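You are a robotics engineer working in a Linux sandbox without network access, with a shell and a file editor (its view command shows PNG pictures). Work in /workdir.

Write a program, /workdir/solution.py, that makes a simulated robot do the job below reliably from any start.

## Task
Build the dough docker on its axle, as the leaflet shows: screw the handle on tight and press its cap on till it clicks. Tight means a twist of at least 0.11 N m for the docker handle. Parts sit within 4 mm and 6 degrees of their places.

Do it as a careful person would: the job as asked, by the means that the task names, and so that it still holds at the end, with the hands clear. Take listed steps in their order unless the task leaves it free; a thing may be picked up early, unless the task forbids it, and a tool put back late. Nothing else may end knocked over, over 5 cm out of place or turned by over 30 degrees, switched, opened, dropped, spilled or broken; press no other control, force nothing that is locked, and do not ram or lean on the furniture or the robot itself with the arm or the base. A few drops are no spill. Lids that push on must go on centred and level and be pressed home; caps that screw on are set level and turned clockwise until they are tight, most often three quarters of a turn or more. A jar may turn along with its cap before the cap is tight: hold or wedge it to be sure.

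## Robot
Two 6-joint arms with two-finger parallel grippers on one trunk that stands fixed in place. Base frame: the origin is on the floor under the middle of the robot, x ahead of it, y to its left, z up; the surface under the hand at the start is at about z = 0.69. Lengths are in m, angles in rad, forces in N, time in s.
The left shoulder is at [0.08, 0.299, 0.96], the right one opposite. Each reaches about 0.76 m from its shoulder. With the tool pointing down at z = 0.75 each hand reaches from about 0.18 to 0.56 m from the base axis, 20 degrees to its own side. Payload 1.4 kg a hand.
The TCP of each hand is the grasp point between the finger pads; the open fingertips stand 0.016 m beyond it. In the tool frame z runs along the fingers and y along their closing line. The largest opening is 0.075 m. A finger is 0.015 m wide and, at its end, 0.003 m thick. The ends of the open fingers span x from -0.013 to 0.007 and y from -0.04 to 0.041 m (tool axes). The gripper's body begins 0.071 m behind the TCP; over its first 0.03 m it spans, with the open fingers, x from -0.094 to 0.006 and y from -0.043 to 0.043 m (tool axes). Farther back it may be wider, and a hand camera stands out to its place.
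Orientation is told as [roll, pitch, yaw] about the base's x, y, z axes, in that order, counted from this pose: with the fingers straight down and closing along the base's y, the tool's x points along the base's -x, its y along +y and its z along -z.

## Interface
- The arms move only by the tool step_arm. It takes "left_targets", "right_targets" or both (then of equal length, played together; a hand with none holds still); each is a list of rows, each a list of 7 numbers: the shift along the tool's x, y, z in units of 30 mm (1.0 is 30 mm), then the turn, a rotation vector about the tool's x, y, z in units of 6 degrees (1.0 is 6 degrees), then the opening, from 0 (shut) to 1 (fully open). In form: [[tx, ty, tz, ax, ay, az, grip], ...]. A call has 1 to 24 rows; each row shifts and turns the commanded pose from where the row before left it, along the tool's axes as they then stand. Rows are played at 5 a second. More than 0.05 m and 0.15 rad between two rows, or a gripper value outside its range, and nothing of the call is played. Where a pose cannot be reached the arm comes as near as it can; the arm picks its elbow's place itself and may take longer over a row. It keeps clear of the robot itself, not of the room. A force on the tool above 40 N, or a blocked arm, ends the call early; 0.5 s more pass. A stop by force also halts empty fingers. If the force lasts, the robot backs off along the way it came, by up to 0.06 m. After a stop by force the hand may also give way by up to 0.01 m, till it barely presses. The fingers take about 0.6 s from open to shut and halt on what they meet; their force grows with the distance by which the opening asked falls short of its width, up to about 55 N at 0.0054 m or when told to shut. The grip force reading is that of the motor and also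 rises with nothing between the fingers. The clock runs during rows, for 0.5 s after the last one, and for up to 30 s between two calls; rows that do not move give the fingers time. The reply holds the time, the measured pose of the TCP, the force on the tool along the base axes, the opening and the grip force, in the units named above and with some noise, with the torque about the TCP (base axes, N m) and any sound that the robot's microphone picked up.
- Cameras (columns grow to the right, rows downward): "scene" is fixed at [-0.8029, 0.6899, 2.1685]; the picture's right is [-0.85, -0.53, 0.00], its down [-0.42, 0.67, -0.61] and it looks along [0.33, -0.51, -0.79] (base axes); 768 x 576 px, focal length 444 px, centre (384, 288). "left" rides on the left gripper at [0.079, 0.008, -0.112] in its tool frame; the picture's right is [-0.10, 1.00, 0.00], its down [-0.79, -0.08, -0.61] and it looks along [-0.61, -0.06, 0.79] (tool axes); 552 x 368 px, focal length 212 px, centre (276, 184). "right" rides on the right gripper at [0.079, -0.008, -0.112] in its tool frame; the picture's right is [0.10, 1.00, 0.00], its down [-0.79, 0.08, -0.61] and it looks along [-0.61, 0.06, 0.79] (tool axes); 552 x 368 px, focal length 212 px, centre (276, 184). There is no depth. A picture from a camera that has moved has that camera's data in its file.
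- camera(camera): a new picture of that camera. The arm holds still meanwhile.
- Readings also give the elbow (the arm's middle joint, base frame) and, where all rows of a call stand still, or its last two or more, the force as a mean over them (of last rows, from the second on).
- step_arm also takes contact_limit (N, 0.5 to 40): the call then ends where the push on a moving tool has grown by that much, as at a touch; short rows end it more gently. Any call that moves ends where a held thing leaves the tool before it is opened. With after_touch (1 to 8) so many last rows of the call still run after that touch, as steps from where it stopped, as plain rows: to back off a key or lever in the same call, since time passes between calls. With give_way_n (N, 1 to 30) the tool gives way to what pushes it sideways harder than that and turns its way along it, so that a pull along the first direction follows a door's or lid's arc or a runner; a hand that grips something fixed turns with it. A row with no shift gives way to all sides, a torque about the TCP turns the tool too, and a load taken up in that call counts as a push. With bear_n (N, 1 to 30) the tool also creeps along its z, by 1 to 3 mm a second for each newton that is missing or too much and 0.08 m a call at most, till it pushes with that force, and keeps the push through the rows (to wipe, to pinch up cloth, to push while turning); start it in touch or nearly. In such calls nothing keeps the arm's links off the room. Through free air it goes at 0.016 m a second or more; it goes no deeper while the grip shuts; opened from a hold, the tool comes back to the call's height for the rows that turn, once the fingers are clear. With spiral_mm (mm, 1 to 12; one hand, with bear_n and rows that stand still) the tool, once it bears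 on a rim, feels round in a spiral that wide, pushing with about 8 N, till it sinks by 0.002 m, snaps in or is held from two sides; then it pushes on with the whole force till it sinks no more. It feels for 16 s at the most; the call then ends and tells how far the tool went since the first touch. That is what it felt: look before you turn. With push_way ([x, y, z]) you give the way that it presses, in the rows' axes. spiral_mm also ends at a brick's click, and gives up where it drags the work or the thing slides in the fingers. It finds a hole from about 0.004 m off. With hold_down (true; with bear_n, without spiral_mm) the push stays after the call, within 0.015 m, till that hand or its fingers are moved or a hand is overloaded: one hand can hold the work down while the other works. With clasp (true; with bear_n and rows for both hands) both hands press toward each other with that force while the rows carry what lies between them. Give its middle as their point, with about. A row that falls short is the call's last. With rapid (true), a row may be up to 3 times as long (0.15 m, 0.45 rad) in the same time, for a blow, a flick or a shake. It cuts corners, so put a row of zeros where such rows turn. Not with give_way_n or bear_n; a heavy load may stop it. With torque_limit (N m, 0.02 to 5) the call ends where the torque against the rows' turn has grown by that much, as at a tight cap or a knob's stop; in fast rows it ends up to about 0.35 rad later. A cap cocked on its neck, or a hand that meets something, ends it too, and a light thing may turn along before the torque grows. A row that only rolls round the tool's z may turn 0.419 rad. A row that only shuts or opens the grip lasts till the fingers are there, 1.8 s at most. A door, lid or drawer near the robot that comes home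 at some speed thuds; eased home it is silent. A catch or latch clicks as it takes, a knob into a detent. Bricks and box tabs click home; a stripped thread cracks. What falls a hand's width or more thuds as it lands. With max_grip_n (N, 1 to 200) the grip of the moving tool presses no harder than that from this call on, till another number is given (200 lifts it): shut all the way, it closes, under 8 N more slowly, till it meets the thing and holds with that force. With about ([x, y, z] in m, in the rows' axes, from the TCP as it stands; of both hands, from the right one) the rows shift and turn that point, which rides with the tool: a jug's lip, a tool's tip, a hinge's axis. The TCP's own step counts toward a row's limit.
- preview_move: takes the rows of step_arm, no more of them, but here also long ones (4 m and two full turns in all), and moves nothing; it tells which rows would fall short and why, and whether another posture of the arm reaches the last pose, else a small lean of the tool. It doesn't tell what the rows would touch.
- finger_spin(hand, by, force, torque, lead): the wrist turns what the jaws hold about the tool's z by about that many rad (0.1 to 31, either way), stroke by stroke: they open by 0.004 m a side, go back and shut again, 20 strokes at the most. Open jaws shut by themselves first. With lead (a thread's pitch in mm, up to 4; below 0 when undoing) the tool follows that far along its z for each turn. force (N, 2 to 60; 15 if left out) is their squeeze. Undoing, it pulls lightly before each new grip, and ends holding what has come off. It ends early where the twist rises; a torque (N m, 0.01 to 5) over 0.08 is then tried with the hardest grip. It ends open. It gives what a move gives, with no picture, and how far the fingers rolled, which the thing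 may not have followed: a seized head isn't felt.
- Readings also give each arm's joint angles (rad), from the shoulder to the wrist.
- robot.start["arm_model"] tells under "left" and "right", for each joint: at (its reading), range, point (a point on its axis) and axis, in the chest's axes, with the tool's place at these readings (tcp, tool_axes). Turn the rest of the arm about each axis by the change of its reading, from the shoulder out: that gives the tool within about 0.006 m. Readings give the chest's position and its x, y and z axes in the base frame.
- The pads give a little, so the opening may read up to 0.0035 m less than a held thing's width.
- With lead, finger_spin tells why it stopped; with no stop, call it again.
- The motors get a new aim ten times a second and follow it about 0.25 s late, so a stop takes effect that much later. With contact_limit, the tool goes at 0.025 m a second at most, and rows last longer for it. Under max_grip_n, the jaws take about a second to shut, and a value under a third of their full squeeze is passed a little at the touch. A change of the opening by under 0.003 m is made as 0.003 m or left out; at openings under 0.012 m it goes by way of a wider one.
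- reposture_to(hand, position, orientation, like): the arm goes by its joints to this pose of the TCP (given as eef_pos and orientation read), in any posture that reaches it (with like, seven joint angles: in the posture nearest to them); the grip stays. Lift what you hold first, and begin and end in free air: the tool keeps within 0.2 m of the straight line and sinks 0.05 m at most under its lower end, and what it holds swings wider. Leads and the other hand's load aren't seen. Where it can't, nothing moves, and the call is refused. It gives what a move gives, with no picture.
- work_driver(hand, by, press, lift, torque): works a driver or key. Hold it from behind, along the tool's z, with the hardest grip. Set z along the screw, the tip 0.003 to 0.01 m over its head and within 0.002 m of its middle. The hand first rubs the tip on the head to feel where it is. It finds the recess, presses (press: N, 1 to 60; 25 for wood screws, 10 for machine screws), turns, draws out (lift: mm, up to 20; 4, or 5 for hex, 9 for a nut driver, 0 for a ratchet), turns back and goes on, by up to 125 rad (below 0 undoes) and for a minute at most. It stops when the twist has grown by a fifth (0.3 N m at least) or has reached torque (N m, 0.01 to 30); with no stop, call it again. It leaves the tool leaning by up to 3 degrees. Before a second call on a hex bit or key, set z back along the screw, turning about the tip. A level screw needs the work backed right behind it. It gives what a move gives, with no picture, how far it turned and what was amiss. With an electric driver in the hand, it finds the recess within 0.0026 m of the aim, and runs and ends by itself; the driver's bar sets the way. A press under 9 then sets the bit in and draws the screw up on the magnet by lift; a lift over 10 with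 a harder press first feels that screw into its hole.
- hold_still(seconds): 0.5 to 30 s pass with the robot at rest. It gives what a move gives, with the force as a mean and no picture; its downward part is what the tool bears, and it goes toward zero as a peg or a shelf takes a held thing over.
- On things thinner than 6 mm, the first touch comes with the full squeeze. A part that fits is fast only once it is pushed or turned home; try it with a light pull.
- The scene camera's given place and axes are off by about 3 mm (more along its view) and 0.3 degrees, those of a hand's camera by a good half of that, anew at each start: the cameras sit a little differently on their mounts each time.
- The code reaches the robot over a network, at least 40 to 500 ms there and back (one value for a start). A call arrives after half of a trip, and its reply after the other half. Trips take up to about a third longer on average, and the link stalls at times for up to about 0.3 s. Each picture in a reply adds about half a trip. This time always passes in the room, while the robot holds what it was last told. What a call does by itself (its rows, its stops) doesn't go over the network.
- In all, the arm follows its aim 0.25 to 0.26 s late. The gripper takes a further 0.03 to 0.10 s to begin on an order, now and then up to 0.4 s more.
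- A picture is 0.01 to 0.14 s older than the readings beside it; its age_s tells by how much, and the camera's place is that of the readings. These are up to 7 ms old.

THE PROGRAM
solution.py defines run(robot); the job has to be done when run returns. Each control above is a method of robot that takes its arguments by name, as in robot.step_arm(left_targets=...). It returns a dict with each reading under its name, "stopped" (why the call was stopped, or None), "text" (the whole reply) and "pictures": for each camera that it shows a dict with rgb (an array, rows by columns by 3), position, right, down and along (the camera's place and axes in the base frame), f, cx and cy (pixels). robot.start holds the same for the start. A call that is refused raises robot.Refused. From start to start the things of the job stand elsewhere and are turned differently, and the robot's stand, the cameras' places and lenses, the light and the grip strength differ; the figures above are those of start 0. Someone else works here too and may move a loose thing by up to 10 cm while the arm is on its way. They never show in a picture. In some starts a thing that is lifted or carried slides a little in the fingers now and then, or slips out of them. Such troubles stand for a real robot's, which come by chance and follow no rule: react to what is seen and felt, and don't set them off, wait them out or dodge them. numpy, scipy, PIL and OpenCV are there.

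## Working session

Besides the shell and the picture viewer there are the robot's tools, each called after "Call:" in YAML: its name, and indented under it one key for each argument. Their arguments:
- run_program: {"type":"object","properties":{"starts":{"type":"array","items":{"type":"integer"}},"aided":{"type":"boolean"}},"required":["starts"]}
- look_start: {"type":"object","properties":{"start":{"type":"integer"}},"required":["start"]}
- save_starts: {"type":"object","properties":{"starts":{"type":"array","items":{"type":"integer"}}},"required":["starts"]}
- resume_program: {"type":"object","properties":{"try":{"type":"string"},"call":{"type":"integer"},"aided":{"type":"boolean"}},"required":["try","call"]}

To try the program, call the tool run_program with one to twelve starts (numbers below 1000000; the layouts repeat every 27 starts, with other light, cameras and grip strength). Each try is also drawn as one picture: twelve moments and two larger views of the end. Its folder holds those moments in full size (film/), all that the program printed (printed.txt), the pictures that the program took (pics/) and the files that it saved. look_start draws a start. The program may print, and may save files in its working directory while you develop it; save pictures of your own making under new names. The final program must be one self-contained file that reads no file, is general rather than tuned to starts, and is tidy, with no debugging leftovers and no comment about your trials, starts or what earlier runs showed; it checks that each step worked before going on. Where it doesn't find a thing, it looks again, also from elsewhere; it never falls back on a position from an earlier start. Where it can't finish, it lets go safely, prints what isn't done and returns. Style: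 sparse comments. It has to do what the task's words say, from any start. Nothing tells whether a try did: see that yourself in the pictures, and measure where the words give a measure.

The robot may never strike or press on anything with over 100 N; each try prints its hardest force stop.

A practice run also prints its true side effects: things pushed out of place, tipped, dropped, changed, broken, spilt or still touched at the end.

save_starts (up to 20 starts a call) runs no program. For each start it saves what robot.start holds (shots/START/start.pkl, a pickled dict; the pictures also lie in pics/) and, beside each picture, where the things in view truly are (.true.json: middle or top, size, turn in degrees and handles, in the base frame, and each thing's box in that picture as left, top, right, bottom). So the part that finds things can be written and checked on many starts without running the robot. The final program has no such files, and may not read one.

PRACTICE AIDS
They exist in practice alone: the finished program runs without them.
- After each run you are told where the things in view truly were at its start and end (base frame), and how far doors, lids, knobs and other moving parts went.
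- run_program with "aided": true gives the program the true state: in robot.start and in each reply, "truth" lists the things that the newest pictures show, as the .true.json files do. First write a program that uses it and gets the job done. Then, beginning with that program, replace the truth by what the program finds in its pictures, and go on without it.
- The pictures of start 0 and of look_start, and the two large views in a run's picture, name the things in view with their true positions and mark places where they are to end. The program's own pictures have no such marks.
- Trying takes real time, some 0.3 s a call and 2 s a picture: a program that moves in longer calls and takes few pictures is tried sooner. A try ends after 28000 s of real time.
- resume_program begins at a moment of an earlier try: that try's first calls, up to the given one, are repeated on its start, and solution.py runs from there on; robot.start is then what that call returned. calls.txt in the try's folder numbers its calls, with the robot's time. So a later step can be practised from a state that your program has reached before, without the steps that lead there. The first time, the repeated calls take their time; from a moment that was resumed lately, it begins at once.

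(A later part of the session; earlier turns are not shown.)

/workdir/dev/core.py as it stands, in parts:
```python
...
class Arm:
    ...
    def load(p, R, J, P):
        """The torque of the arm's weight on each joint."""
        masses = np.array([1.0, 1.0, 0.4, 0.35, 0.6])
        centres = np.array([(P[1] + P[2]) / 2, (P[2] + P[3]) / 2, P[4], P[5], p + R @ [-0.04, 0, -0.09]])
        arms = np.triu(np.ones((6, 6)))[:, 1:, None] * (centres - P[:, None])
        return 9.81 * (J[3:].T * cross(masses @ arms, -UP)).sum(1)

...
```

```bash
cd /workdir/runs; for s in 1 3; do echo "== $s"; grep -E "TROUBLE|shut|DROPPED|heard|STOP|Traceback|Error" 019_start$s/notes.txt | cut -c1-95 | paste - - | expand -t 96; done; awk '/stacked flange/{n++} n==2' 019_start1/notes.txt | grep -vE "solid|look|target" | cut -c1-260
```

```text
== 1
[47] shut 0.039 [ 1.565  -1.3861  0.0634] [-2.6  0.8  8.5]                                      [94] shut 0.0328 [ 2.0747 -2.5557  4.1983] [-1.1  1.   8. ]
[123] shut 0.0242 [-0.7782  0.2598  0.5988] [-1.3  3.   5.5]                                    [158] shut 0.0312 [ 0.0843 -1.2579  6.2163] [-3.2  1.3  5.8]
[183] shut 0.0246 [-0.5329 -0.1292  0.887 ] [-3.6 -1.2  3.5]                                    [213] shut 0.025 [-0.2822  0.4284  0.4754] [-1.2  1.3  7.4]
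[245] shut 0.0316 [ 2.7701 -1.0413  4.4084] [-1.8 -0.3  7.4]                                    [270] shut 0.0246 [-1.5383 -1.0709  0.6199] [-2.   0.3  7.3]
[292] shut 0.025 [ 0.8872 -1.5539  0.5927] [-2.   0.8  6.6]                                     [326] shut 0.0328 [ 2.5721 -0.3679  3.9715] [-1.8  0.   9.5]
[353] TROUBLE the spacer is not where it was                                                    [367] shut 0.0246 [ 0.1868 -1.5272  1.1146] [-0.2 -0.8  4.9]
[392] shut 0.025 [-0.5748 -0.803   0.639 ] [-1.9  2.9  8. ]                                     [461] shut 0.0324 [ 2.4751 -1.0981  4.0718] [-4.4  1.9  7.3]
[489] shut 0.0242 [ 1.0816 -0.5583 -0.1641] [-0.7  0.5  7. ]                                    [512] shut 0.0242 [ 0.3429 -1.2871  0.5476] [-1.2  2.1  6.3]
[545] shut 0.0328 [1.9654 0.4361 3.9655] [-1.7  0.   7.7]                                       [575] shut 0.025 [-1.3375 -0.5042  0.2214] [-0.7  0.2  6.2]
[598] shut 0.025 [-0.2135 -3.04    0.5537] [-0.6  1.8  7.9]                                     [656] shut 0.032 [ 0.8959 -0.5482  3.4639] [-3.1 -0.4  5.6]
[681] shut 0.0386 [-1.079  -1.9021  0.4942] [-1.3  1.7  7.3]                                    [708] shut 0.0254 [ 0.2136  0.3984 -0.2338] [ 0.2 -0.7  2.8]
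[734] shut 0.0254 [-0.1486  1.0753 -0.5668] [ 0.   0.  -0.3]                                    [837] STOP step_arm stopped in row 7 (left hand): the torque grew by the amount asked; the comm
[848] STOP step_arm stopped in row 6 (left hand): the torque grew by the amount asked; the comm [858] STOP step_arm stopped in row 7 (left hand): the torque grew by the amount asked; the comm
[863] STOP step_arm stopped in row 5 (left hand): the torque grew by the amount asked; the comm [877] shut 0.0246 [ 0.4014 -0.1193 -1.086 ] [-1.1  0.3  4.5]
[905] TEXT step_arm heard: snap                                                                 
== 3
[45] shut 0.0378 [ 1.7178 -0.9113  0.2998] [-0.9  0.   7.5]                                     [86] shut 0.0325 [ 2.6779 -0.5112  4.552 ] [-2.   0.6  7.6]
[110] shut 0.0249 [ 2.9011 -2.3707  1.1633] [-2.   1.2  4.5]                                    [158] shut 0.0326 [ 1.8591 -1.491   4.2371] [-3.9  0.5  6.7]
[181] shut 0.0246 [0.4547 0.6982 0.4539] [-3.3  1.9  6.3]                                       [216] shut 0.0315 [ 2.492  -0.4012  4.7815] [-1.6  0.9  7.7]
[248] shut 0.0247 [-1.2403  1.3919  0.5883] [-2.5  1.5  6.3]                                    [279] shut 0.0325 [ 1.5902 -0.5268  4.1841] [-1.4 -0.4  6.9]
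[308] shut 0.0248 [ 1.5098 -1.2237  1.0087] [-0.6 -0.6  7.6]                                    [329] shut 0.0245 [-0.4075 -0.5112  0.6251] [-2.1  0.8  8.2]
[330] STOP step_arm stopped in row 9 (left hand): the held thing left the tool; the commanded p [330] TROUBLE the spacer slipped out of the fingers
[341] shut 0.0239 [-0.6805 -2.3618  0.7219] [0.3 1.4 5.9]                                       [386] shut 0.0328 [ 2.2907 -0.7997  3.6802] [-3.1 -0.3  6.9]
[421] shut 0.0239 [-0.2448 -0.3276  0.9423] [-2.   0.   8.7]                                    [444] shut 0.0248 [-1.4975 -0.973   0.7136] [-1.   2.4  8.3]
[478] shut 0.0329 [ 1.5829 -0.4228  4.0978] [-1.7 -0.5 10.3]                                    [509] shut 0.0243 [ 1.9934 -0.472   0.8493] [-0.8 -0.3  7. ]
[532] shut 0.0249 [-0.2074 -1.2394  0.5926] [-0.5  1.3  7. ]                                    [568] shut 0.0314 [2.5666 1.0044 4.114 ] [-1.3 -0.1  7.2]
[595] shut 0.0374 [-1.2113 -1.1589  0.1186] [-1.5  1.2  8.2]                                    [620] shut 0.0259 [-0.8257  0.2984 -0.9537] [ 0.   0.2 -0.3]
[641] shut 0.0253 [ 0.6571 -0.9099  1.0112] [-0.4  1.4  1.5]                                    [733] STOP step_arm stopped in row 6 (left hand): the torque grew by the amount asked; the comm
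[737] STOP step_arm stopped in row 5 (left hand): the torque grew by the amount asked; the comm [751] shut 0.0243 [ 0.4293 -1.5927 -1.3678] [-1.   2.4  6.6]
[772] TEXT step_arm heard: snap                                                                 
[698] stacked flange 0.8632 [-0.273   0.8698] TRUE flange d=[-1.9 10.5  1. ] yaw 150.0 tilt 0
[698] plan handle [ 0.5401 -0.2729  0.737 ] 0.0725 ('right', 0.075, 0.35)
[708] shut 0.0254 [ 0.2136  0.3984 -0.2338] [ 0.2 -0.7  2.8]
[710]    held 0.417 [-0.0018  0.7887 -0.073 ] 0.024 0.0 w 0.0254 TRUE handle d=[ 7.7 12.  -1. ] yaw -93.0 tilt 0
[710] put [ 0.3497 -0.0132  0.737 ] 0.7465 0.0278
[712]    held 0.4295 [-0.     -0.0658  0.0061] -0.004 0.0 w 0.0254 TRUE handle d=[1.6 7.6 0.6] yaw -49.0 tilt 1
[716] set (-0.7 0.1 1.8) 12.7/4/0.5/[-3.1 -3.1] 10.2/15/4.5/[-0.9 -1.0] 10.1/21/6.5/[-0.2 0.2]
[719] plan handle [ 0.3457 -0.0167  0.737 ] 0.0361 ('left', -0.9317, 0.38)
[734] shut 0.0254 [-0.1486  1.0753 -0.5668] [ 0.   0.  -0.3]
[736]    held 0.4353 [0.     0.4447 0.6648] 0.0 0.0 w 0.0254 TRUE handle d=[ 0.7  8.3 -0.2] yaw -48.0 tilt 0
[739]    held 0.4034 [-0.002  -0.1913 -0.2499] 0.008 0.0 w 0.0254 TRUE handle d=[-1.3 10.2  1. ] yaw 10.0 tilt 0
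[741]    held 0.4044 [-0. -0.  0.] 0.0 0.0 w 0.0254 TRUE handle d=[-1.5  9.5  1. ] yaw 10.0 tilt 0
[745] hover (0, 0.0075) [0.4571 0.0507 0.919 ] TRUE axle d=[-1.9 10.7  0. ] yaw -90.0 tilt 0
[747] gauge (1.3 -0.8 0.9) (1.2 -1.1 1.2) (0.5 0.8 2.5) (0.5 1.1 0.2) (0.5 -1.1 -1.1) (0.6 -0.7 -0.7) (-3.0 -1.6 4.1) (-2.9 1.1 6.8) (-1.4 -0.9 4.2) (-0.6 -1.0 5.0) (-0.6 0.6 6.8) 9.3/5/2.4/[0.1 -0.1] 8.8/19/3.1/[0.2 -0.4]
[747] gauged -0.4602
[750]    held 0.3973 [ 0. -0. -0.] 0.0 0.0 w 0.0254 TRUE handle d=[-1.8  8.9  1.4] yaw 11.0 tilt 0
[752]    held 0.4015 [-0. -0. -0.] -0.0 0.0 w 0.0254 TRUE handle d=[-1.2  9.9  1.2] yaw 11.0 tilt 0
[756] hover (0, 0) [0.4571 0.0507 0.919 ] TRUE axle d=[-1.9 10.7  0. ] yaw -90.0 tilt 0
[758] mate (3.0 -1.0 4.7) (1.5 1.3 6.9) (1.5 0.5 6.1) (1.4 0.4 6.0) (-0.6 0.6 6.1) 1.6/2/-0.5/[-0.3 0.2] -0.8/2/-0.2/[0.1 -0.1]
[761] seat 5.4/10/2.3/[0.8 -0.8] 5.5/15/4.1/[0.1 -0.0] 5.3/20/3.3/[-0.0 0.0]
[762] first stroke [0.4565 0.0509 0.9457] -1.3422 [-3.1  1.8 -0.3] [0.1  0.07 0.06]
[765] seated [0.458  0.0499 0.9472] 0.3927 TRUE handle d=[-1.   9.9  0.2] yaw -79.0 tilt 0
[770] stroke -1.1773 -1.4743 0 [-0.3656 -0.5965 -0.1766] 0.0257 [-2.2  0.7  0. ] [0.02 0.01 0.03]
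[775] stroke 0.0926 -1.3412 0 [ 0.0794 -2.0429  1.2253] 0.0254 [ 0.  -0.2  1.6] [0.02 0.04 0.03]
[780] stroke 0.222 -1.3419 0 [-0.5057 -2.8078  0.8985] 0.0254 [-1.7  0.6 -0.2] [0.   0.05 0.02]
[784] stroke 0.2252 -1.3422 0 [-0.6141 -2.4807 -1.9514] 0.0257 [-2.9  1.  -0.3] [0.03 0.03 0.06]
[789] stroke 0.2252 -1.342 0 [-1.0857 -2.5175  0.4182] 0.0254 [-2.7  2.2  0.8] [0.07 0.1  0.05]
[793] stroke 0.2343 -1.3447 0 [-0.8311 -1.5797 -1.9038] 0.0254 [-2.8  1.8 -0.7] [0.04 0.06 0.03]
[797] stroke 0.2332 -1.3445 0 [-1.3418 -1.97   -2.3517] 0.0257 [-1.8  1.3  0. ] [0.01 0.03 0.02]
[801] stroke 0.2314 -1.3447 0 [-0.4546 -1.0424 -2.462 ] 0.0254 [-1.7  2.4 -0.2] [0.01 0.05 0.06]
[805] stroke 0.2305 -1.3456 0 [-1.0524 -1.7959 -1.441 ] 0.0254 [-2.8  1.7  0. ] [0.06 0.05 0.02]
[809] stroke 0.2314 -1.3467 0 [-0.6815 -0.935  -0.6436] 0.0254 [-3.2  1.3 -1. ] [-0.03 -0.03  0.07]
[813] stroke 0.2315 -1.3463 0 [ 0.106  -2.1828 -1.4734] 0.0254 [-2.7  1.7  0.2] [ 0.   -0.04  0.06]
[817] stroke 0.2304 -1.3464 0 [-0.2261 -1.2612 -1.2471] 0.0254 [-2.6  1.8 -0.6] [-0.04 -0.01  0.09]
[821] stroke 0.23 -1.3471 0 [-0.1671 -1.4295 -0.705 ] 0.0254 [-3.1  1.7  0.3] [0.02 0.   0.07]
[825] stroke 0.2284 -1.3468 0 [-0.498  -1.7582 -0.572 ] 0.0254 [-1.9  2.   0.2] [-0.02 -0.02  0.05]
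[829] stroke 0.2297 -1.3465 0 [-0.8949 -1.3928 -1.3265] 0.0254 [-2.6  1.9 -0.3] [0.   0.02 0.02]
[833] stroke 0.228 -1.3251 0 [ 0.335  -1.2236 -1.5107] 0.0254 [-2.6  1.   0.1] [0.02 0.   0.21]
[837] STOP step_arm stopped in row 7 (left hand): the torque grew by the amount asked; the commanded pose is now the measured one
[837] TEXT step_arm stopped in row 7 (left hand): the torque grew by the amount asked; the commanded pose is now the measured one
[837] stroke 0.2337 -0.0022 1 [-0.8884  0.1492 -0.4376] 0.0269 [-0.1  0.7  0.9] [ 0.15 -0.05  0.15]
[841] stroke -0.0008 -1.3349 0 [ 0.8938 -4.0615  0.9466] 0.0254 [-1.2  0.   0.3] [-0.01  0.05  0.1 ]
[848] STOP step_arm stopped in row 6 (left hand): the torque grew by the amount asked; the commanded pose is now the measured one
[848] TEXT step_arm stopped in row 6 (left hand): the torque grew by the amount asked; the commanded pose is now the measured one
[848] stroke 0.2287 0.1363 1 [-0.4039 -0.3041  0.4089] 0.0254 [-1.6 -0.1  0.8] [ 0.1   0.   -0.02]
[852] stroke 0.1399 -1.3285 0 [ 0.3749 -4.0848  1.6324] 0.0254 [-3.5  0.6  1.1] [-0.05 -0.01  0.06]
[858] STOP step_arm stopped in row 7 (left hand): the torque grew by the amount asked; the commanded pose is now the measured one
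[858] TEXT step_arm stopped in row 7 (left hand): the torque grew by the amount asked; the commanded pose is now the measured one
[858] stroke 0.2577 0.0684 1 [-2.0125 -0.0641 -5.1204] 0.0261 [-3.3  0.7 -1.2] [ 0.18 -0.08  0.2 ]
[863] STOP step_arm stopped in row 5 (left hand): the torque grew by the amount asked; the commanded pose is now the measured one
[863] TEXT step_arm stopped in row 5 (left hand): the torque grew by the amount asked; the commanded pose is now the measured one
[863] stroke 0.1157 0.1064 2 [ 2.4403  0.1291 -2.5368] 0.0254 [-2.   2.2 -3.6] [ 0.05 -0.05  0.08]
[867] tight [0.4582 0.0502 0.942 ] 0.18 TRUE handle d=[-0.8 10.2  0. ] yaw 7.0 tilt 0
[867] plan cap [ 0.4104 -0.0404  0.7082] 0.0236 ('left', 0.8291, 0.45)
[875] land (3.3 -0.6 -1.3) (1.9 0.3 0.6) (2.3 -0.0 -1.7) (2.3 0.4 1.1) (1.2 0.5 -2.0) (1.4 1.4 1.5) (1.7 1.2 -0.5) (1.3 0.0 -2.2) (1.5 0.8 1.1) (1.8 -0.1 -1.1) (0.6 2.3 -0.4) (1.2 0.8 -0.5) (1.2 0.6 -0.5) (0.9 1.4 -0.9) (2.3 -0.3 -0.5) (1.6 -0.0 0.6) (2.4 -0.4
[875] landed [-1.1186  2.3014  0.1527] tip 0.9 [-1.6  2.1  5.3] TRUE cap d=[1.  9.7 0.2] yaw 178.0 tilt 0
[876] touch 0.9426
[876] seen [ 0.2112  1.3005 -0.7506] 0.5141
[877] shut 0.0246 [ 0.4014 -0.1193 -1.086 ] [-1.1  0.3  4.5]
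[879]    held 0.6068 [-0.3385  0.6437 -0.    ] 0.0 0.2618 w 0.0246 TRUE cap d=[-0.8  9.6  2.1] yaw 179.0 tilt 0
[883]    held 0.7413 [ 0.0364 -0.0233 -0.    ] 0.0 0.2618 w 0.0246 TRUE cap d=[-1.6 11.7  1.8] yaw 87.0 tilt 0
[885]    held 0.8199 [-1.7942 -0.948   0.    ] 0.0 0.2618 w 0.0246 TRUE cap d=[-3.2 12.2  1.8] yaw 87.0 tilt 1
[889] hover (0, 0.0045) [0.4582 0.0501 0.9422] TRUE axle d=[-0.8 10.1  0. ] yaw -93.0 tilt 0
[891] gauge (-3.4 -1.1 5.6) (-1.0 -1.1 5.4) (-0.9 1.4 8.9) (-0.6 -4.0 1.2) (-0.7 0.7 8.0) 9.8/5/3.3/[0.2 -0.3] 9.3/21/2.6/[0.0 -0.0]
[891] gauged 0.3601
[894]    held 0.7532 [1.7564 0.9161 0.    ] 0.0 0.2618 w 0.0246 TRUE cap d=[-2.1 11.2  1.9] yaw 88.0 tilt 0
[896]    held 0.7691 [ 0.0019 -0.0857 -0.    ] 0.0 0.2618 w 0.0246 TRUE cap d=[-1.7 10.9  1.3] yaw 88.0 tilt 0
[900] hover (0, 0) [0.4581 0.05   0.9423] TRUE axle d=[-0.9 10.   0. ] yaw -93.0 tilt 0
[904] mate (2.8 -0.9 4.6) (2.9 -1.2 4.0) (-0.1 4.0 11.2) (-0.2 2.3 8.5) (-0.3 0.3 5.5) 3.6/7/0.6/[-0.1 0.2] 1.8/9/2.1/[0.0 -0.0] 1.4/13/2.1/[0.1 0.0] -2.9/8/2.6/[0.4 -0.2]
[905] TEXT step_arm heard: snap
[906] pushed 1 [0.4638 0.046  0.9753] [-3.1  1.6  2.4]
[907] TEXT step_arm left hand out of reach, approached as far as the arm can: row 1 (row 1: the arm can't take that pose from this posture; short by 0.0 m and 0.087 rad)
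[910] cap TRUE cap d=[-0.9 10.   2. ] yaw 89.0 tilt 0
[912] END
```

View /workdir/runs/019_start1/film.png

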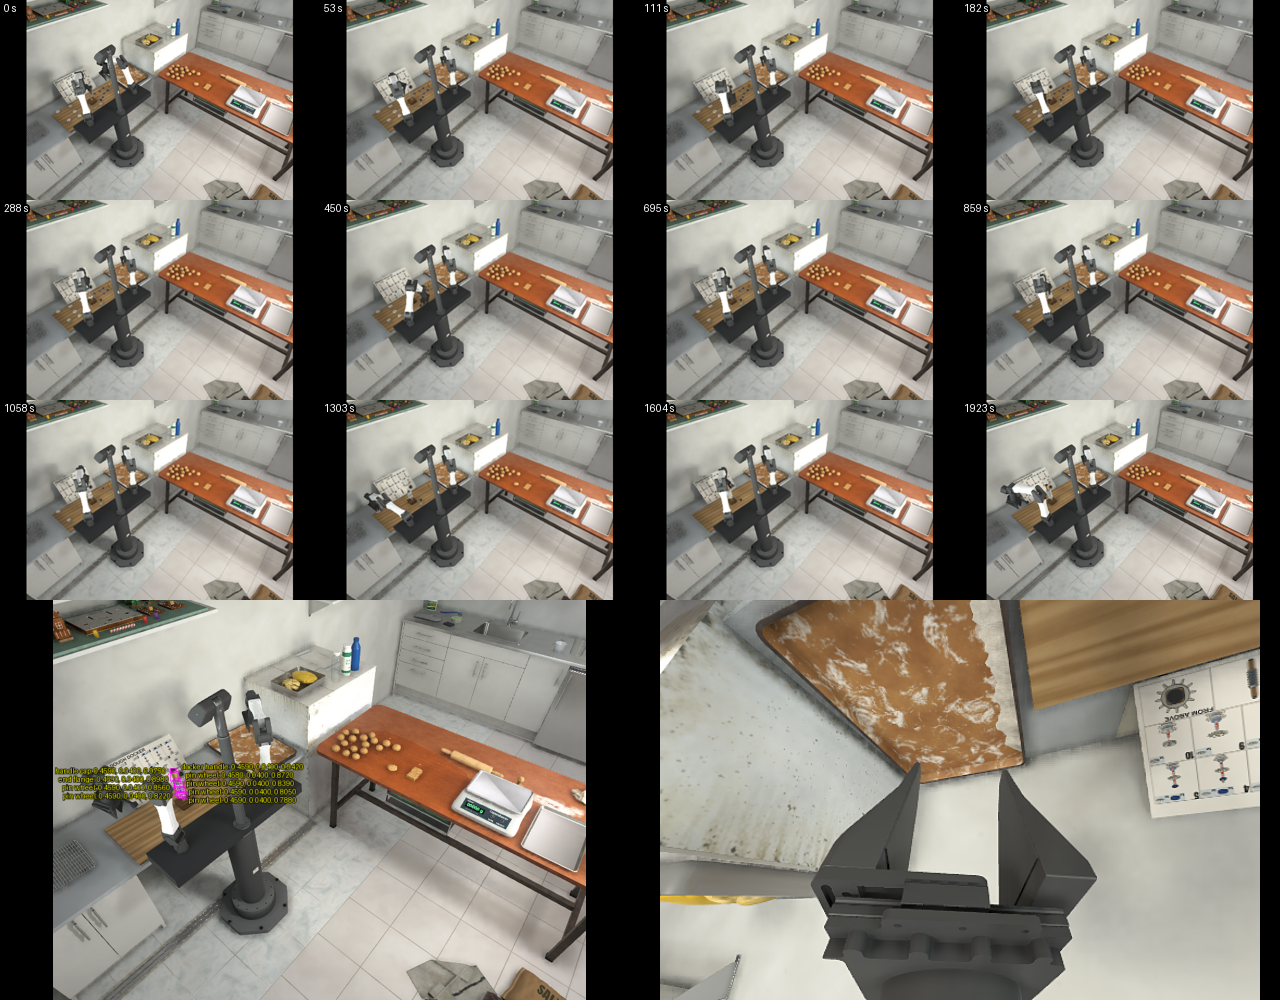

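```bash
cd /workdir/runs; awk '/stacked flange/{n++} n==2' 019_start3/notes.txt | grep -E "stroke|seat|tight|pushed|cap|gauged|mate|heard" | grep -v held| cut -c1-150 | tail -16; python3 - <<'EOF'
import pickle,numpy as np,collections
L=pickle.load(open('019_start1/log.pkl','rb')); t=0; T=collections.Counter(); N=collections.Counter(); prev='start'
for n,kw,r in L[1:]:
    c=r.get('clock')
    if c is None: N[n]+=1; prev=n; continue
    rows=len(kw.get('left_targets',kw.get('right_targets',[]))); m=rows*0.2+0.5 if n=='step_arm' else 0
    T['motion']+=m; T['after '+prev]+=c-t-m; N[n]+=1; t=c; prev=n
print(T,N)
EOF
grep -E "land |seen" 019_start1/notes.txt | sed -n 4,22p | cut -c1-250
```

```text
[717] stroke 0.4175 -1.1604 0 [ 0.7803 -3.4737  0.7532] 0.0252 [-2.3  0.1  0.2] [-0.04  0.05  0.07]
[721] stroke 0.4102 -1.1569 0 [ 1.2242 -3.7119  0.2751] 0.0252 [-1.5 -0.1  0.4] [-0.05  0.    0.07]
[725] stroke 0.4144 -1.1598 0 [ 0.7685 -3.6938  0.6104] 0.0252 [-2.6 -0.1 -0.2] [-0.04  0.04  0.05]
[729] stroke 0.4124 -1.1388 0 [ 1.2152 -2.6617  0.1116] 0.0252 [-2.6  0.1 -0.1] [-0.14 -0.03  0.22]
[733] stroke 0.4175 0.3072 1 [ 2.8179 -0.0655  0.8347] 0.0256 [-1.3  1.   0.4] [0.11 0.01 0.02]
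[737] stroke 0.336 0.3078 2 [ 0.3897 -0.0555 -0.4825] 0.0256 [-1.4  0.5  0. ] [0.18 0.01 0.09]
[741] tight [0.4591 0.1452 0.9422] 0.3863 TRUE handle d=[0.1 5.2 0.2] yaw 21.0 tilt 0
[741] plan cap [0.4241 0.0204 0.708 ] 0.0102 ('right', 1.5217, 0.2)
[741] plan cap [0.4187 0.0125 0.708 ] 0.0114 ('left', 0.2845, 0.7)
[741] plan cap [0.438  0.0042 0.708 ] 0.019 ('left', -0.6639, 0.38)
[749] landed [ 0.2641 -0.1059 -1.4259] tip -0.1 [-1.4  1.   6.2] TRUE cap d=[-0.5  3.8  0. ] yaw -105.0 tilt 0
[762] gauged 0.1611
[771] mate (2.3 -0.3 6.5) (1.8 -0.3 6.3) (0.3 -0.2 6.2) 2.6/6/-0.6/[-0.2 0.1] -1.1/4/0.3/[-0.4 0.3]
[772] TEXT step_arm heard: snap
[773] pushed 1 [0.4599 0.1443 0.9754] [-2.9  0.6  2.2]
[777] cap TRUE cap d=[-0.3  4.7  2. ] yaw -111.0 tilt 0
Counter({'motion': 1659.7000000000062, 'after camera': 163.50000000000065, 'after step_arm': 99.79999999999873, 'after start': 0.09999999999999964}) Counter({'step_arm': 741, 'camera': 171})
[87] seen [ 1.052  -0.8633 12.5574] 7.9238
[92] land (0.0 0.0 0.0) (0.1 -0.5 1.6) (0.0 -0.8 3.3) (-1.0 -4.3 7.9) (-0.7 1.1 11.2) (-0.6 -0.9 9.7) 9.4/1/0.8/[-4.9 2.0] 6.7/15/2.2/[-1.5 0.7] 6.3/18/5.6/[-0.1 -0.1]
[93] seen [ 1.8451 -1.45    3.5904] -0.7833
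[121] land (3.2 -11.5 21.3) (-0.2 -1.4 11.6) 8.8/5/1.0/[-3.7 3.4] 7.7/17/4.4/[-0.8 0.7] 7.3/21/6.0/[-0.1 0.1]
[122] seen [-0.9458 -0.3741  0.6396] 0.2007
[147] land (0.3 -6.9 14.3) (0.3 1.1 9.7) 7.4/10/2.6/[-5.5 2.0] 6.9/13/4.3/[-0.1 0.0] 6.5/17/5.3/[0.1 0.0] 6.3/21/4.9/[0.1 -0.0]
[150] seen [ 1.7035 -1.6756 14.3342] 9.4797
[156] land (0.0 0.0 0.0) (0.3 1.3 4.9) (-1.4 -2.5 9.5) (0.8 2.8 15.2) (0.8 -3.6 7.1) (0.7 -0.8 11.2) 9.7/11/2.1/[-6.0 2.1] 9.2/18/3.5/[-0.2 0.0] 8.5/20/5.6/[-0.3 0.1]
[157] seen [-0.0281 -1.146   5.9029] 1.5386
[181] land (-3.0 -9.1 19.3) (-1.1 -1.3 16.6) 10.4/2/1.1/[-6.1 -2.9] 7.3/13/5.7/[-1.2 -0.6] 7.4/19/5.6/[-0.1 -0.0]
[182] seen [-0.9703  0.0934  1.1017] 0.0669
[206] land (1.6 -14.2 21.4) (1.8 -0.9 14.1) (1.5 -0.7 14.4) 12.7/3/0.4/[-4.0 5.8] 7.9/14/5.3/[-3.0 4.2] 7.6/19/6.7/[-0.3 0.1]
[207] seen [-3.5709  0.5724  0.6547] 0.3092
[211] land (0.5 -3.8 0.3) (0.8 -1.2 3.9) (0.7 -1.0 3.8) 7.5/11/5.0/[-1.5 2.0] 7.2/18/6.6/[-0.1 0.0]
[212] seen [-0.7849  0.4015  0.6705] 0.173
[234] land (-2.2 -9.5 13.0) (-0.9 -1.3 6.9) 7.5/8/2.7/[-4.9 0.2] 6.8/17/5.0/[-0.0 -0.0]
[237] seen [-0.3653 -1.1595 13.8739] 9.3038
[243] land (0.0 0.0 0.0) (-0.0 -0.7 4.0) (-1.1 -6.4 9.3) (-0.9 -1.2 8.4) (-0.8 -1.3 8.5) (-0.6 1.8 10.6) (-0.8 -0.2 8.9) 8.2/2/0.5/[-5.1 0.3] 6.5/16/3.0/[-0.7 -0.1]
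[244] seen [ 1.714  -0.6096  3.9504] -0.4956
```

```bash
cd /workdir/dev; wc -l *.py; cat mk.sh; cat core.py
```

```text
   369 core.py
   345 core_v2.py
    17 crops.py
    21 e1.py
    28 e2.py
    43 e3.py
    29 e4.py
    47 harness.py
   672 job.py
   603 job_v1.py
   661 job_v2.py
    68 lib0.py
   213 map.py
    17 mont.py
    15 pics.py
    30 rec.py
    34 replay.py
   124 room.py
   114 solid.py
   240 vis.py
    95 vis0.py
   201 vis1.py
   132 x1.py
   117 x1b.py
    25 x2.py
    95 x3.py
    40 x4.py
  4395 total
#!/bin/bash
cd /workdir/dev; cat core.py map.py vis.py solid.py room.py rec.py "$@" > ../solution.py; python3 -m py_compile ../solution.py
"""Build the dough docker: thread flanges, wheels and spacers on the axle, screw the handle on, press the cap home."""
import itertools
from collections import Counter
from functools import cached_property

import cv2
import numpy as np
from scipy.spatial.transform import Rotation

BOARD = 0.702
# Heights of the block's top, the axle's collar, its shoulder and its tip.
BLOCK, COLLAR, SHOULDER, TIP = BOARD + np.array([0.045, 0.0725, 0.205, 0.217])
UP = np.array([0.0, 0.0, 1.0])
DOWN = np.diag([-1.0, 1.0, -1.0])
OPENING, TOUCH = 0.075, 4.0


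class Trouble(Exception):
    """A step did not work."""


class Dropped(Trouble):
    """The held thing is gone."""

    def __init__(self, kind, place):
        super().__init__(f'the {kind} slipped out of the fingers')
        self.place = place


def rot(v):
    return cv2.Rodrigues(np.asarray(v, float))[0]


def turn_of(R):
    return Rotation.from_matrix(R).as_rotvec()


def cross(a, b):
    return a[..., [1, 2, 0]] * b[..., [2, 0, 1]] - a[..., [2, 0, 1]] * b[..., [1, 2, 0]]


def norm(v):
    return np.linalg.norm(v, axis=-1)


def wrap(angle, period=2 * np.pi):
    return (angle + period / 2) % period - period / 2


def heading(yaw):
    return np.array([np.cos(yaw), np.sin(yaw), 0.0])


def tool(yaw, lean):
    """Tool axes with a level closing line and the fingers leaning toward the heading."""
    return rot([0, 0, yaw]) @ rot([0, -lean, 0]) @ DOWN


def camera_axes(shot):
    u, _, v = np.linalg.svd(np.array([shot['right'], shot['down'], shot['along']]).T)
    return u @ v


class Arm:
    """One arm: its kinematics, a learnt model of where the hand truly is, and moves that lead the joints' friction."""

    JOINTS = [0, 1, 3, 4, 5, 6]
    # A sliding joint trails its command by FRICTION and by STRAIN for each N m of load, give or take SCATTER.
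    FRICTION = np.array([5.2, 4.5, 8.7, 14.5, 12, 12.8]) * 1e-3
    STRAIN = np.array([0, 2.5, 1.25, 0, 0, 0]) * 1e-3
    SAG = np.array([0, -0.3, -0.7, -1, 0, 0]) * 1e-3
    SCATTER = np.array([3, 3.8, 5.3, 5.5, 3.8, 4]) * 1e-3
    DRIFT = np.diag(np.repeat([5e-5, 1.2e-4], 3) ** 2)
    BACKLASH = np.array([-2.2, -1.2, 0, -0.8, -2.7, -3.3]) * 1e-3
    LEVERS = np.array([1, 1, 1, 0.2, 0.2, 0.2])
    TERMS = 54

    def __init__(self, robot, side):
        self.robot, self.side = robot, side
        start = robot.start
        model = start['arm_model'][side]
        chest, origin = np.array(start['chest axes']).T, np.array(start['chest position'])
        self.zero = np.array(model['at'])[self.JOINTS]
        self.limits = np.array(model['range'])[self.JOINTS]
        self.points = np.array(model['point'])[self.JOINTS] @ chest.T + origin
        axes = np.array(model['axis'])[self.JOINTS] @ chest.T
        self.axes = axes / norm(axes)[:, None]
        self.tcp = chest @ np.array(model['tcp']) + origin
        self.tcp_axes = rot(turn_of(chest @ np.array(model['tool_axes']).T))
        shot = start['pictures'][side]
        self.eye = (np.array(shot['position']) - self.tcp) @ self.tcp_axes
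        self.eye_axes = self.tcp_axes.T @ camera_axes(shot)
        self.base = self.points[0]
        self.theta = np.zeros(self.TERMS)
        self.q, self.play = self.zero.copy(), np.zeros(6)
        self.grip, self.held, self.covered, self.clicks = 1.0, None, [None], 0
        self.read(start)
        self.restart(0.005)
        self.trace = []  #D

    def restart(self, spread=0.02):
        """Take the command to be about where the arm is."""
        self.anchor, _, J, _ = self.chain(self.q)
        self.aim, self.doubt = self.q, J @ J.T * spread ** 2

    def chain(self, q):
        """Tool pose, Jacobian and joint places for the readings q."""
        R, t = np.eye(3), np.zeros(3)
        points, axes = np.empty((6, 3)), np.empty((6, 3))
        for i in range(6):
            points[i], axes[i] = R @ self.points[i] + t, R @ self.axes[i]
            R = R @ rot(self.axes[i] * (q[i] - self.zero[i]))
            t = points[i] - R @ self.points[i]
        p = R @ self.tcp + t
        return p, R @ self.tcp_axes, np.vstack([cross(axes, p - points).T, axes.T]), points

    @staticmethod
    def load(p, R, J, P):
        """The torque of the arm's weight on each joint."""
        masses = np.array([1.0, 1.0, 0.4, 0.35, 0.6])
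        centres = np.array([(P[1] + P[2]) / 2, (P[2] + P[3]) / 2, P[4], P[5], p + R @ [-0.04, 0, -0.09]])
        arms = np.triu(np.ones((6, 6)))[:, 1:, None] * (centres - P[:, None])
        return 9.81 * (J[3:].T * cross(masses @ arms, -UP)).sum(1)

    def lead(self, q, way):
        """How far the command lies ahead of joints that slide this way."""
        load = self.load(*self.chain(q))
        return way * (self.FRICTION + self.STRAIN * np.abs(load)) + self.SAG * load

    def model(self, q, play=0.0):
        """True tool pose, Jacobian, true camera pose and that pose's change with each learnt term."""
        load = self.load(*self.chain(q))
        swing = q - [0, 0.7, 1.4, 0.8, 1.57, 0]
        terms = np.array([np.full(6, 0.04), 0.01 * load, 0.002 * play * np.ones(6), 0.015 * swing, 0.01 * swing ** 2])
        p, R, J, P = self.chain(q + self.BACKLASH * play + (terms * self.theta[:30].reshape(5, 6)).sum(0))
        links = np.array([P[2] - P[1], P[3] - P[2], p - P[3]])
        eye, eye_axes = p + R @ self.eye, R @ self.eye_axes
        shifts = np.vstack([0.008 * np.eye(3), 0.003 * R.T, 0.007 * links])
        turns = np.vstack([0.012 * np.eye(3), 0.012 * R.T, 0.03 * links])
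        pivots = np.vstack([[P[0]] * 3, [p] * 3, P[1:4]])
        body = np.vstack([np.hstack([shifts, 0 * shifts]), np.hstack([cross(turns, p - pivots), turns])]).T
        spin = 0.003 * eye_axes.T
        mount = np.vstack([np.hstack([0.0015 * eye_axes.T, 0 * spin]), np.hstack([cross(spin, p - eye), spin])]).T
        twist = body @ self.theta[30:48]
        p, R = p + twist[:3], rot(twist[3:]) @ R
        eye_axes = R @ self.eye_axes
        eye = p + R @ self.eye + 0.0015 * eye_axes @ self.theta[48:51]
        eye_axes = eye_axes @ rot(0.003 * self.theta[51:])
        return p, R, J, eye, eye_axes, np.hstack([J * row for row in terms] + [body, mount])

    def pose(self):
        return self.model(self.q, self.play)[:2]

    def place_of(self, point):
        p, R = self.pose()
        return p + R @ point

    def yaw(self):
        R = self.pose()[1]
        return np.arctan2(-R[0, 1], R[1, 1])

    def invert(self, p, R, q, forward, margin):
        q = np.array(q, float)
        low, high = self.limits[:, 0] + margin, self.limits[:, 1] - margin
        low[2] = 0.35
        for _ in range(25):
            at, axes, J = forward(q)[:3]
            error = self.LEVERS * np.r_[p - at, cv2.Rodrigues(R @ axes.T)[0].ravel()]
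            if norm(error) < 2e-5:
                break
            J = J * self.LEVERS[:, None]
            step = J.T @ np.linalg.solve(J @ J.T + 2e-5 * np.eye(6), error)
            moved = np.clip(q + step * min(1, 0.5 / np.abs(step).max()), low, high)
            if np.abs(moved - q).max() < 2e-5:
                break
            q = moved
        return q, norm(error)

    def solve(self, p, R, seed=None):
        """Readings that truly put the hand at this pose, or None."""
        if seed is None:
            out = p - self.base
            seed = np.array([np.arctan2(out[1], out[0]) * self.axes[0, 2], 0.7, 1.4, 0.8, 1.57, 0])
            seed, miss = self.invert(p, R, seed, self.chain, 0.0)
            if miss > 0.02:
                return None
        q, miss = self.invert(p, R, seed, self.model, 0.04)
        return q if miss < 3e-4 and q[2] > 0.42 else None

    def ease(self, q):
        """How far a posture is from a stretched elbow and from the joints' limits, scaled like a clearance."""
        if q is None:
            return -1.0
        return min(0.08 * (q[2] - 0.5), 0.2 * (np.min([q - self.limits[:, 0], self.limits[:, 1] - q]) - 0.05))

    def blend(self, p, R):
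        """The coarse joint readings, refined by a reading of the tool's pose."""
        at, axes, J, _ = self.chain(self.joints)
        J = J * self.LEVERS[:, None]
        return self.joints + np.linalg.solve(J.T @ J + 0.02 * np.eye(6), J.T @ (self.LEVERS * np.r_[p - at, turn_of(R @ axes.T)]))

    def read(self, reply):
        side = self.side
        self.joints = np.array(reply[side + '_joint angles'])[self.JOINTS]
        q = self.blend(reply[side + '_eef_pos'], Rotation.from_euler('xyz', reply[side + '_orientation']).as_matrix() @ DOWN)
        self.play = np.clip(self.play + (q - self.q) / 0.003, -1, 1)
        self.q, self.reply = q, reply
        self.width = reply[side + '_width']
        self.force = np.array(reply[side + '_contact_force'])
        self.torque = np.array(reply[side + '_ft_torque'])

    def rows(self, aims, grip):
        """step_arm rows that take the commanded pose through these joint aims."""
        rows, last = [], self.aim
        p, R = self.chain(last)[:2]
        for aim in aims:
            at, axes = self.chain(aim)[:2]
            parts = int(max(norm(at - p) / 0.04, norm(turn_of(R.T @ axes)) / 0.13)) + 1
            for k in range(1, parts + 1):
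                at, axes = self.chain(last + (aim - last) * k / parts)[:2]
                rows.append([*map(float, (at - p) @ R / 0.03), *map(float, turn_of(R.T @ axes) / np.radians(6)), grip])
                p, R = at, axes
            last = aim
        return rows

    def send(self, rows, **options):
        for first in range(0, len(rows), 24):
            try:
                self.read(self.robot.step_arm(**{self.side + '_targets': rows[first:first + 24]}, **options))
            except self.robot.Refused as refusal:
                raise Trouble(f'a move was refused ({refusal})') from None
            self.clicks += any('heard' in line and ('snap' in line or 'click' in line) for line in self.reply['text'].splitlines())
            stopped = self.reply['stopped'] or 'out of reach' in self.reply['text']
            if stopped:
                self.restart()
            if self.held and self.width < 0.6 * WIDTHS[self.held.kind]:
                kind, self.held = self.held.kind, None
                raise Dropped(kind, self.pose()[0])
            if stopped:
                return False
        return True

    def follow(self, path, rest=3, idle=0.0, pressing=False, **options):
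        """Take the readings along a joint path; the command runs ahead of each joint by its friction."""
        aims, last, turned, way = [], self.q, self.q, np.full(6, idle)
        for q in path:
            ahead = np.where(np.abs(q - last) > 3e-4, np.sign(q - last), way)
            turned, way = np.where(ahead * way < 0, last, turned), ahead
            if not aims:
                start = last + self.lead(last, way)
                aims += [(self.aim + start) / 2, start] * bool(((start - self.aim) * way).max() > 0.006)
            aims.append(q + self.lead(q, way))
            last = q
        rows, self.aim = self.rows(aims + aims[-1:] * rest, self.grip), aims[-1]
        if not self.send(rows, **options):
            return False
        moved = self.q - turned
        self.learn(np.sign(moved) * (np.abs(moved) > 0.004) * (not pressing and self.force[2] < TOUCH), len(rows))
        return True

    def learn(self, way, rows):
        """Joints that have slid lie at the edge of their friction, which tells how far the commanded pose has drifted."""
        p, _, J, _ = self.chain(self.aim)
        carry, by_joint, slid = np.eye(6), np.linalg.inv(J), way != 0
        carry[:3, 3:] = cross(np.eye(3), p - self.anchor).T
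        doubt, H = carry @ self.doubt @ carry.T + rows * self.DRIFT, by_joint[slid]
        gain = doubt @ H.T @ np.linalg.inv(H @ doubt @ H.T + np.diag(self.SCATTER[slid] ** 2))
        self.error = np.where(slid, self.aim - self.q - self.lead(self.q, way), np.nan)  #D
        self.aim = self.aim - by_joint @ gain @ (self.aim - self.q - self.lead(self.q, way))[slid]
        self.anchor, self.doubt = p, doubt - gain @ H @ doubt

    def line(self, p, R, step=0.008, seed=None):
        """Joint path along the straight line from the present true pose, or None."""
        q = self.q if seed is None else seed
        at, axes = self.model(q)[:2]
        turn = turn_of(R @ axes.T)
        count = int(max(norm(p - at) / step, norm(turn) / (5 * step))) + 1
        path = []
        for k in np.arange(1, count + 1) / count:
            q = self.solve(at + k * (p - at), rot(k * turn) @ axes, q)
            if q is None:
                return None
            path.append(q)
        return path

    def glide(self, p, R, step=0.008, **options):
        path = self.line(p, R, step)
        if path is None:
            raise Trouble('a place is out of reach')
        return self.follow(path, **options)

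    def move(self, p, R, step=0.008):
        """Go straight to a pose in free air."""
        for _ in range(3):
            if not self.glide(p, R, step):
                raise Trouble('the hand was stopped')
            if norm(self.pose()[0] - p) < 0.008:
                return
        raise Trouble('the hand falls short')

    def rates(self, point, q):
        """Where a point of the tool is, and how it moves with each joint."""
        p, R, J = self.model(q, self.play)[:3]
        return p + R @ point, J[:3] + cross(J[3:].T, R @ point).T

    def nudge(self, *steps, **options):
        """Turn waist, shoulder and elbow by these small steps, one after the other."""
        path = [self.q]
        for step in filter(np.any, steps):
            path += list(path[-1] + np.linspace(0, np.r_[step, 0, 0, 0], int(np.abs(step).max() / 0.008) + 2)[1:])
        if not self.follow(path[1:], rest=1, **options):
            raise Trouble('the hand was stopped')

    def centre(self, point, aim, above=0.0, within=0.001):
        """Set waist and elbow so that the shoulder swings a point of the tool through the aim, and wait so far above it."""
        kick = np.zeros(3)
        for _ in range(12):
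            before, step = self.q, np.zeros(3)
            for _ in range(3):
                at, J = self.rates(point, before + np.r_[step, 0, 0, 0])
                step += np.linalg.solve(J[:, :3], aim - at)
            levers = norm((J[:2, :3] - np.outer(J[:2, 1] / J[2, 1], J[2, :3])).T)
            self.trace.append('(%.1f %.1f %.1f)' % (*(1e3 * step * levers)[::2], 1e3 * (self.place_of(point) - aim)[2]))  #D
            step *= np.abs(step) * levers > within * np.array([0.8, 1, 1])
            low = aim[2] + above - self.place_of(point)[2] - J[2, 2] * step[2]
            step[1] = low / J[2, 1] * (not -0.002 - 0.3 * above < low < 0.0015)
            if not step.any():
                break
            stride = step + kick * (kick * step > 0)
            self.nudge(*[stride * [0, 1, 0], stride * [1, 0, 1]][::1 if low > 0 else -1])
            kick = ((self.q - before)[:3] * np.sign(step) < 0.002) * (kick + 0.003 * np.sign(step)) * (step != 0)

    def sink(self, point, z):
        """Lower a point of the tool by the shoulder alone, the others braced; False where it comes to bear above z."""
        lag, limit = 0.0, 0.009 + 0.3 * self.lead(self.q, 1)[1]
        while lag < limit:
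            (at, J), before = self.rates(point, self.q), self.q[1]
            if at[2] < z:
                return True
            step = np.clip((z - at[2]) / J[2, 1], lag + 0.005, limit + 0.006)
            self.nudge(np.array([0, step, 0]), idle=-0.5 * np.sign(J[2]) * [0, 0, 1, 1, 0, 0], pressing=True)
            lag = max(before + step - self.q[1], 0)
            self.trace.append('%.1f/%.0f/%.1f/[%s]' % (1e3 * (self.place_of(point)[2] - z), 1e3 * lag, self.force[2], ' '.join('%.1f' % x for x in 1e3 * (self.place_of(point) - at)[:2])))  #D
        return False

    def fingertip(self):
        """The lowest corner of the fingers, in the tool's frame."""
        corners = np.vstack([(Picture.FINGER[:3] + [0, self.width / 2, 0]) * [1, sign, 1] for sign in (-1, 1)])
        return corners[np.argmin(corners @ self.pose()[1][2])]

    def push(self, force):
        """Press straight down with this force, then ease off."""
        for newtons in (force, 1):
            way = [float(x) for x in -self.pose()[1][2]]
            self.send([[0.0] * 6 + [self.grip]] * 8, bear_n=newtons, push_way=way)
        self.restart()

    def jaws(self, width, **options):
        self.grip = float(np.clip(width / OPENING, 0, 1))
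        self.send([[0.0] * 6 + [self.grip]] * 2, **options)

    def release(self, width):
        self.held = None
        self.jaws(width)

    def shoot(self):
        shot = self.robot.camera(camera=self.side)['pictures'][self.side]
        R = camera_axes(shot) @ self.eye_axes.T
        return Picture(shot, self, self.blend(shot['position'] - R @ self.eye, R))
```

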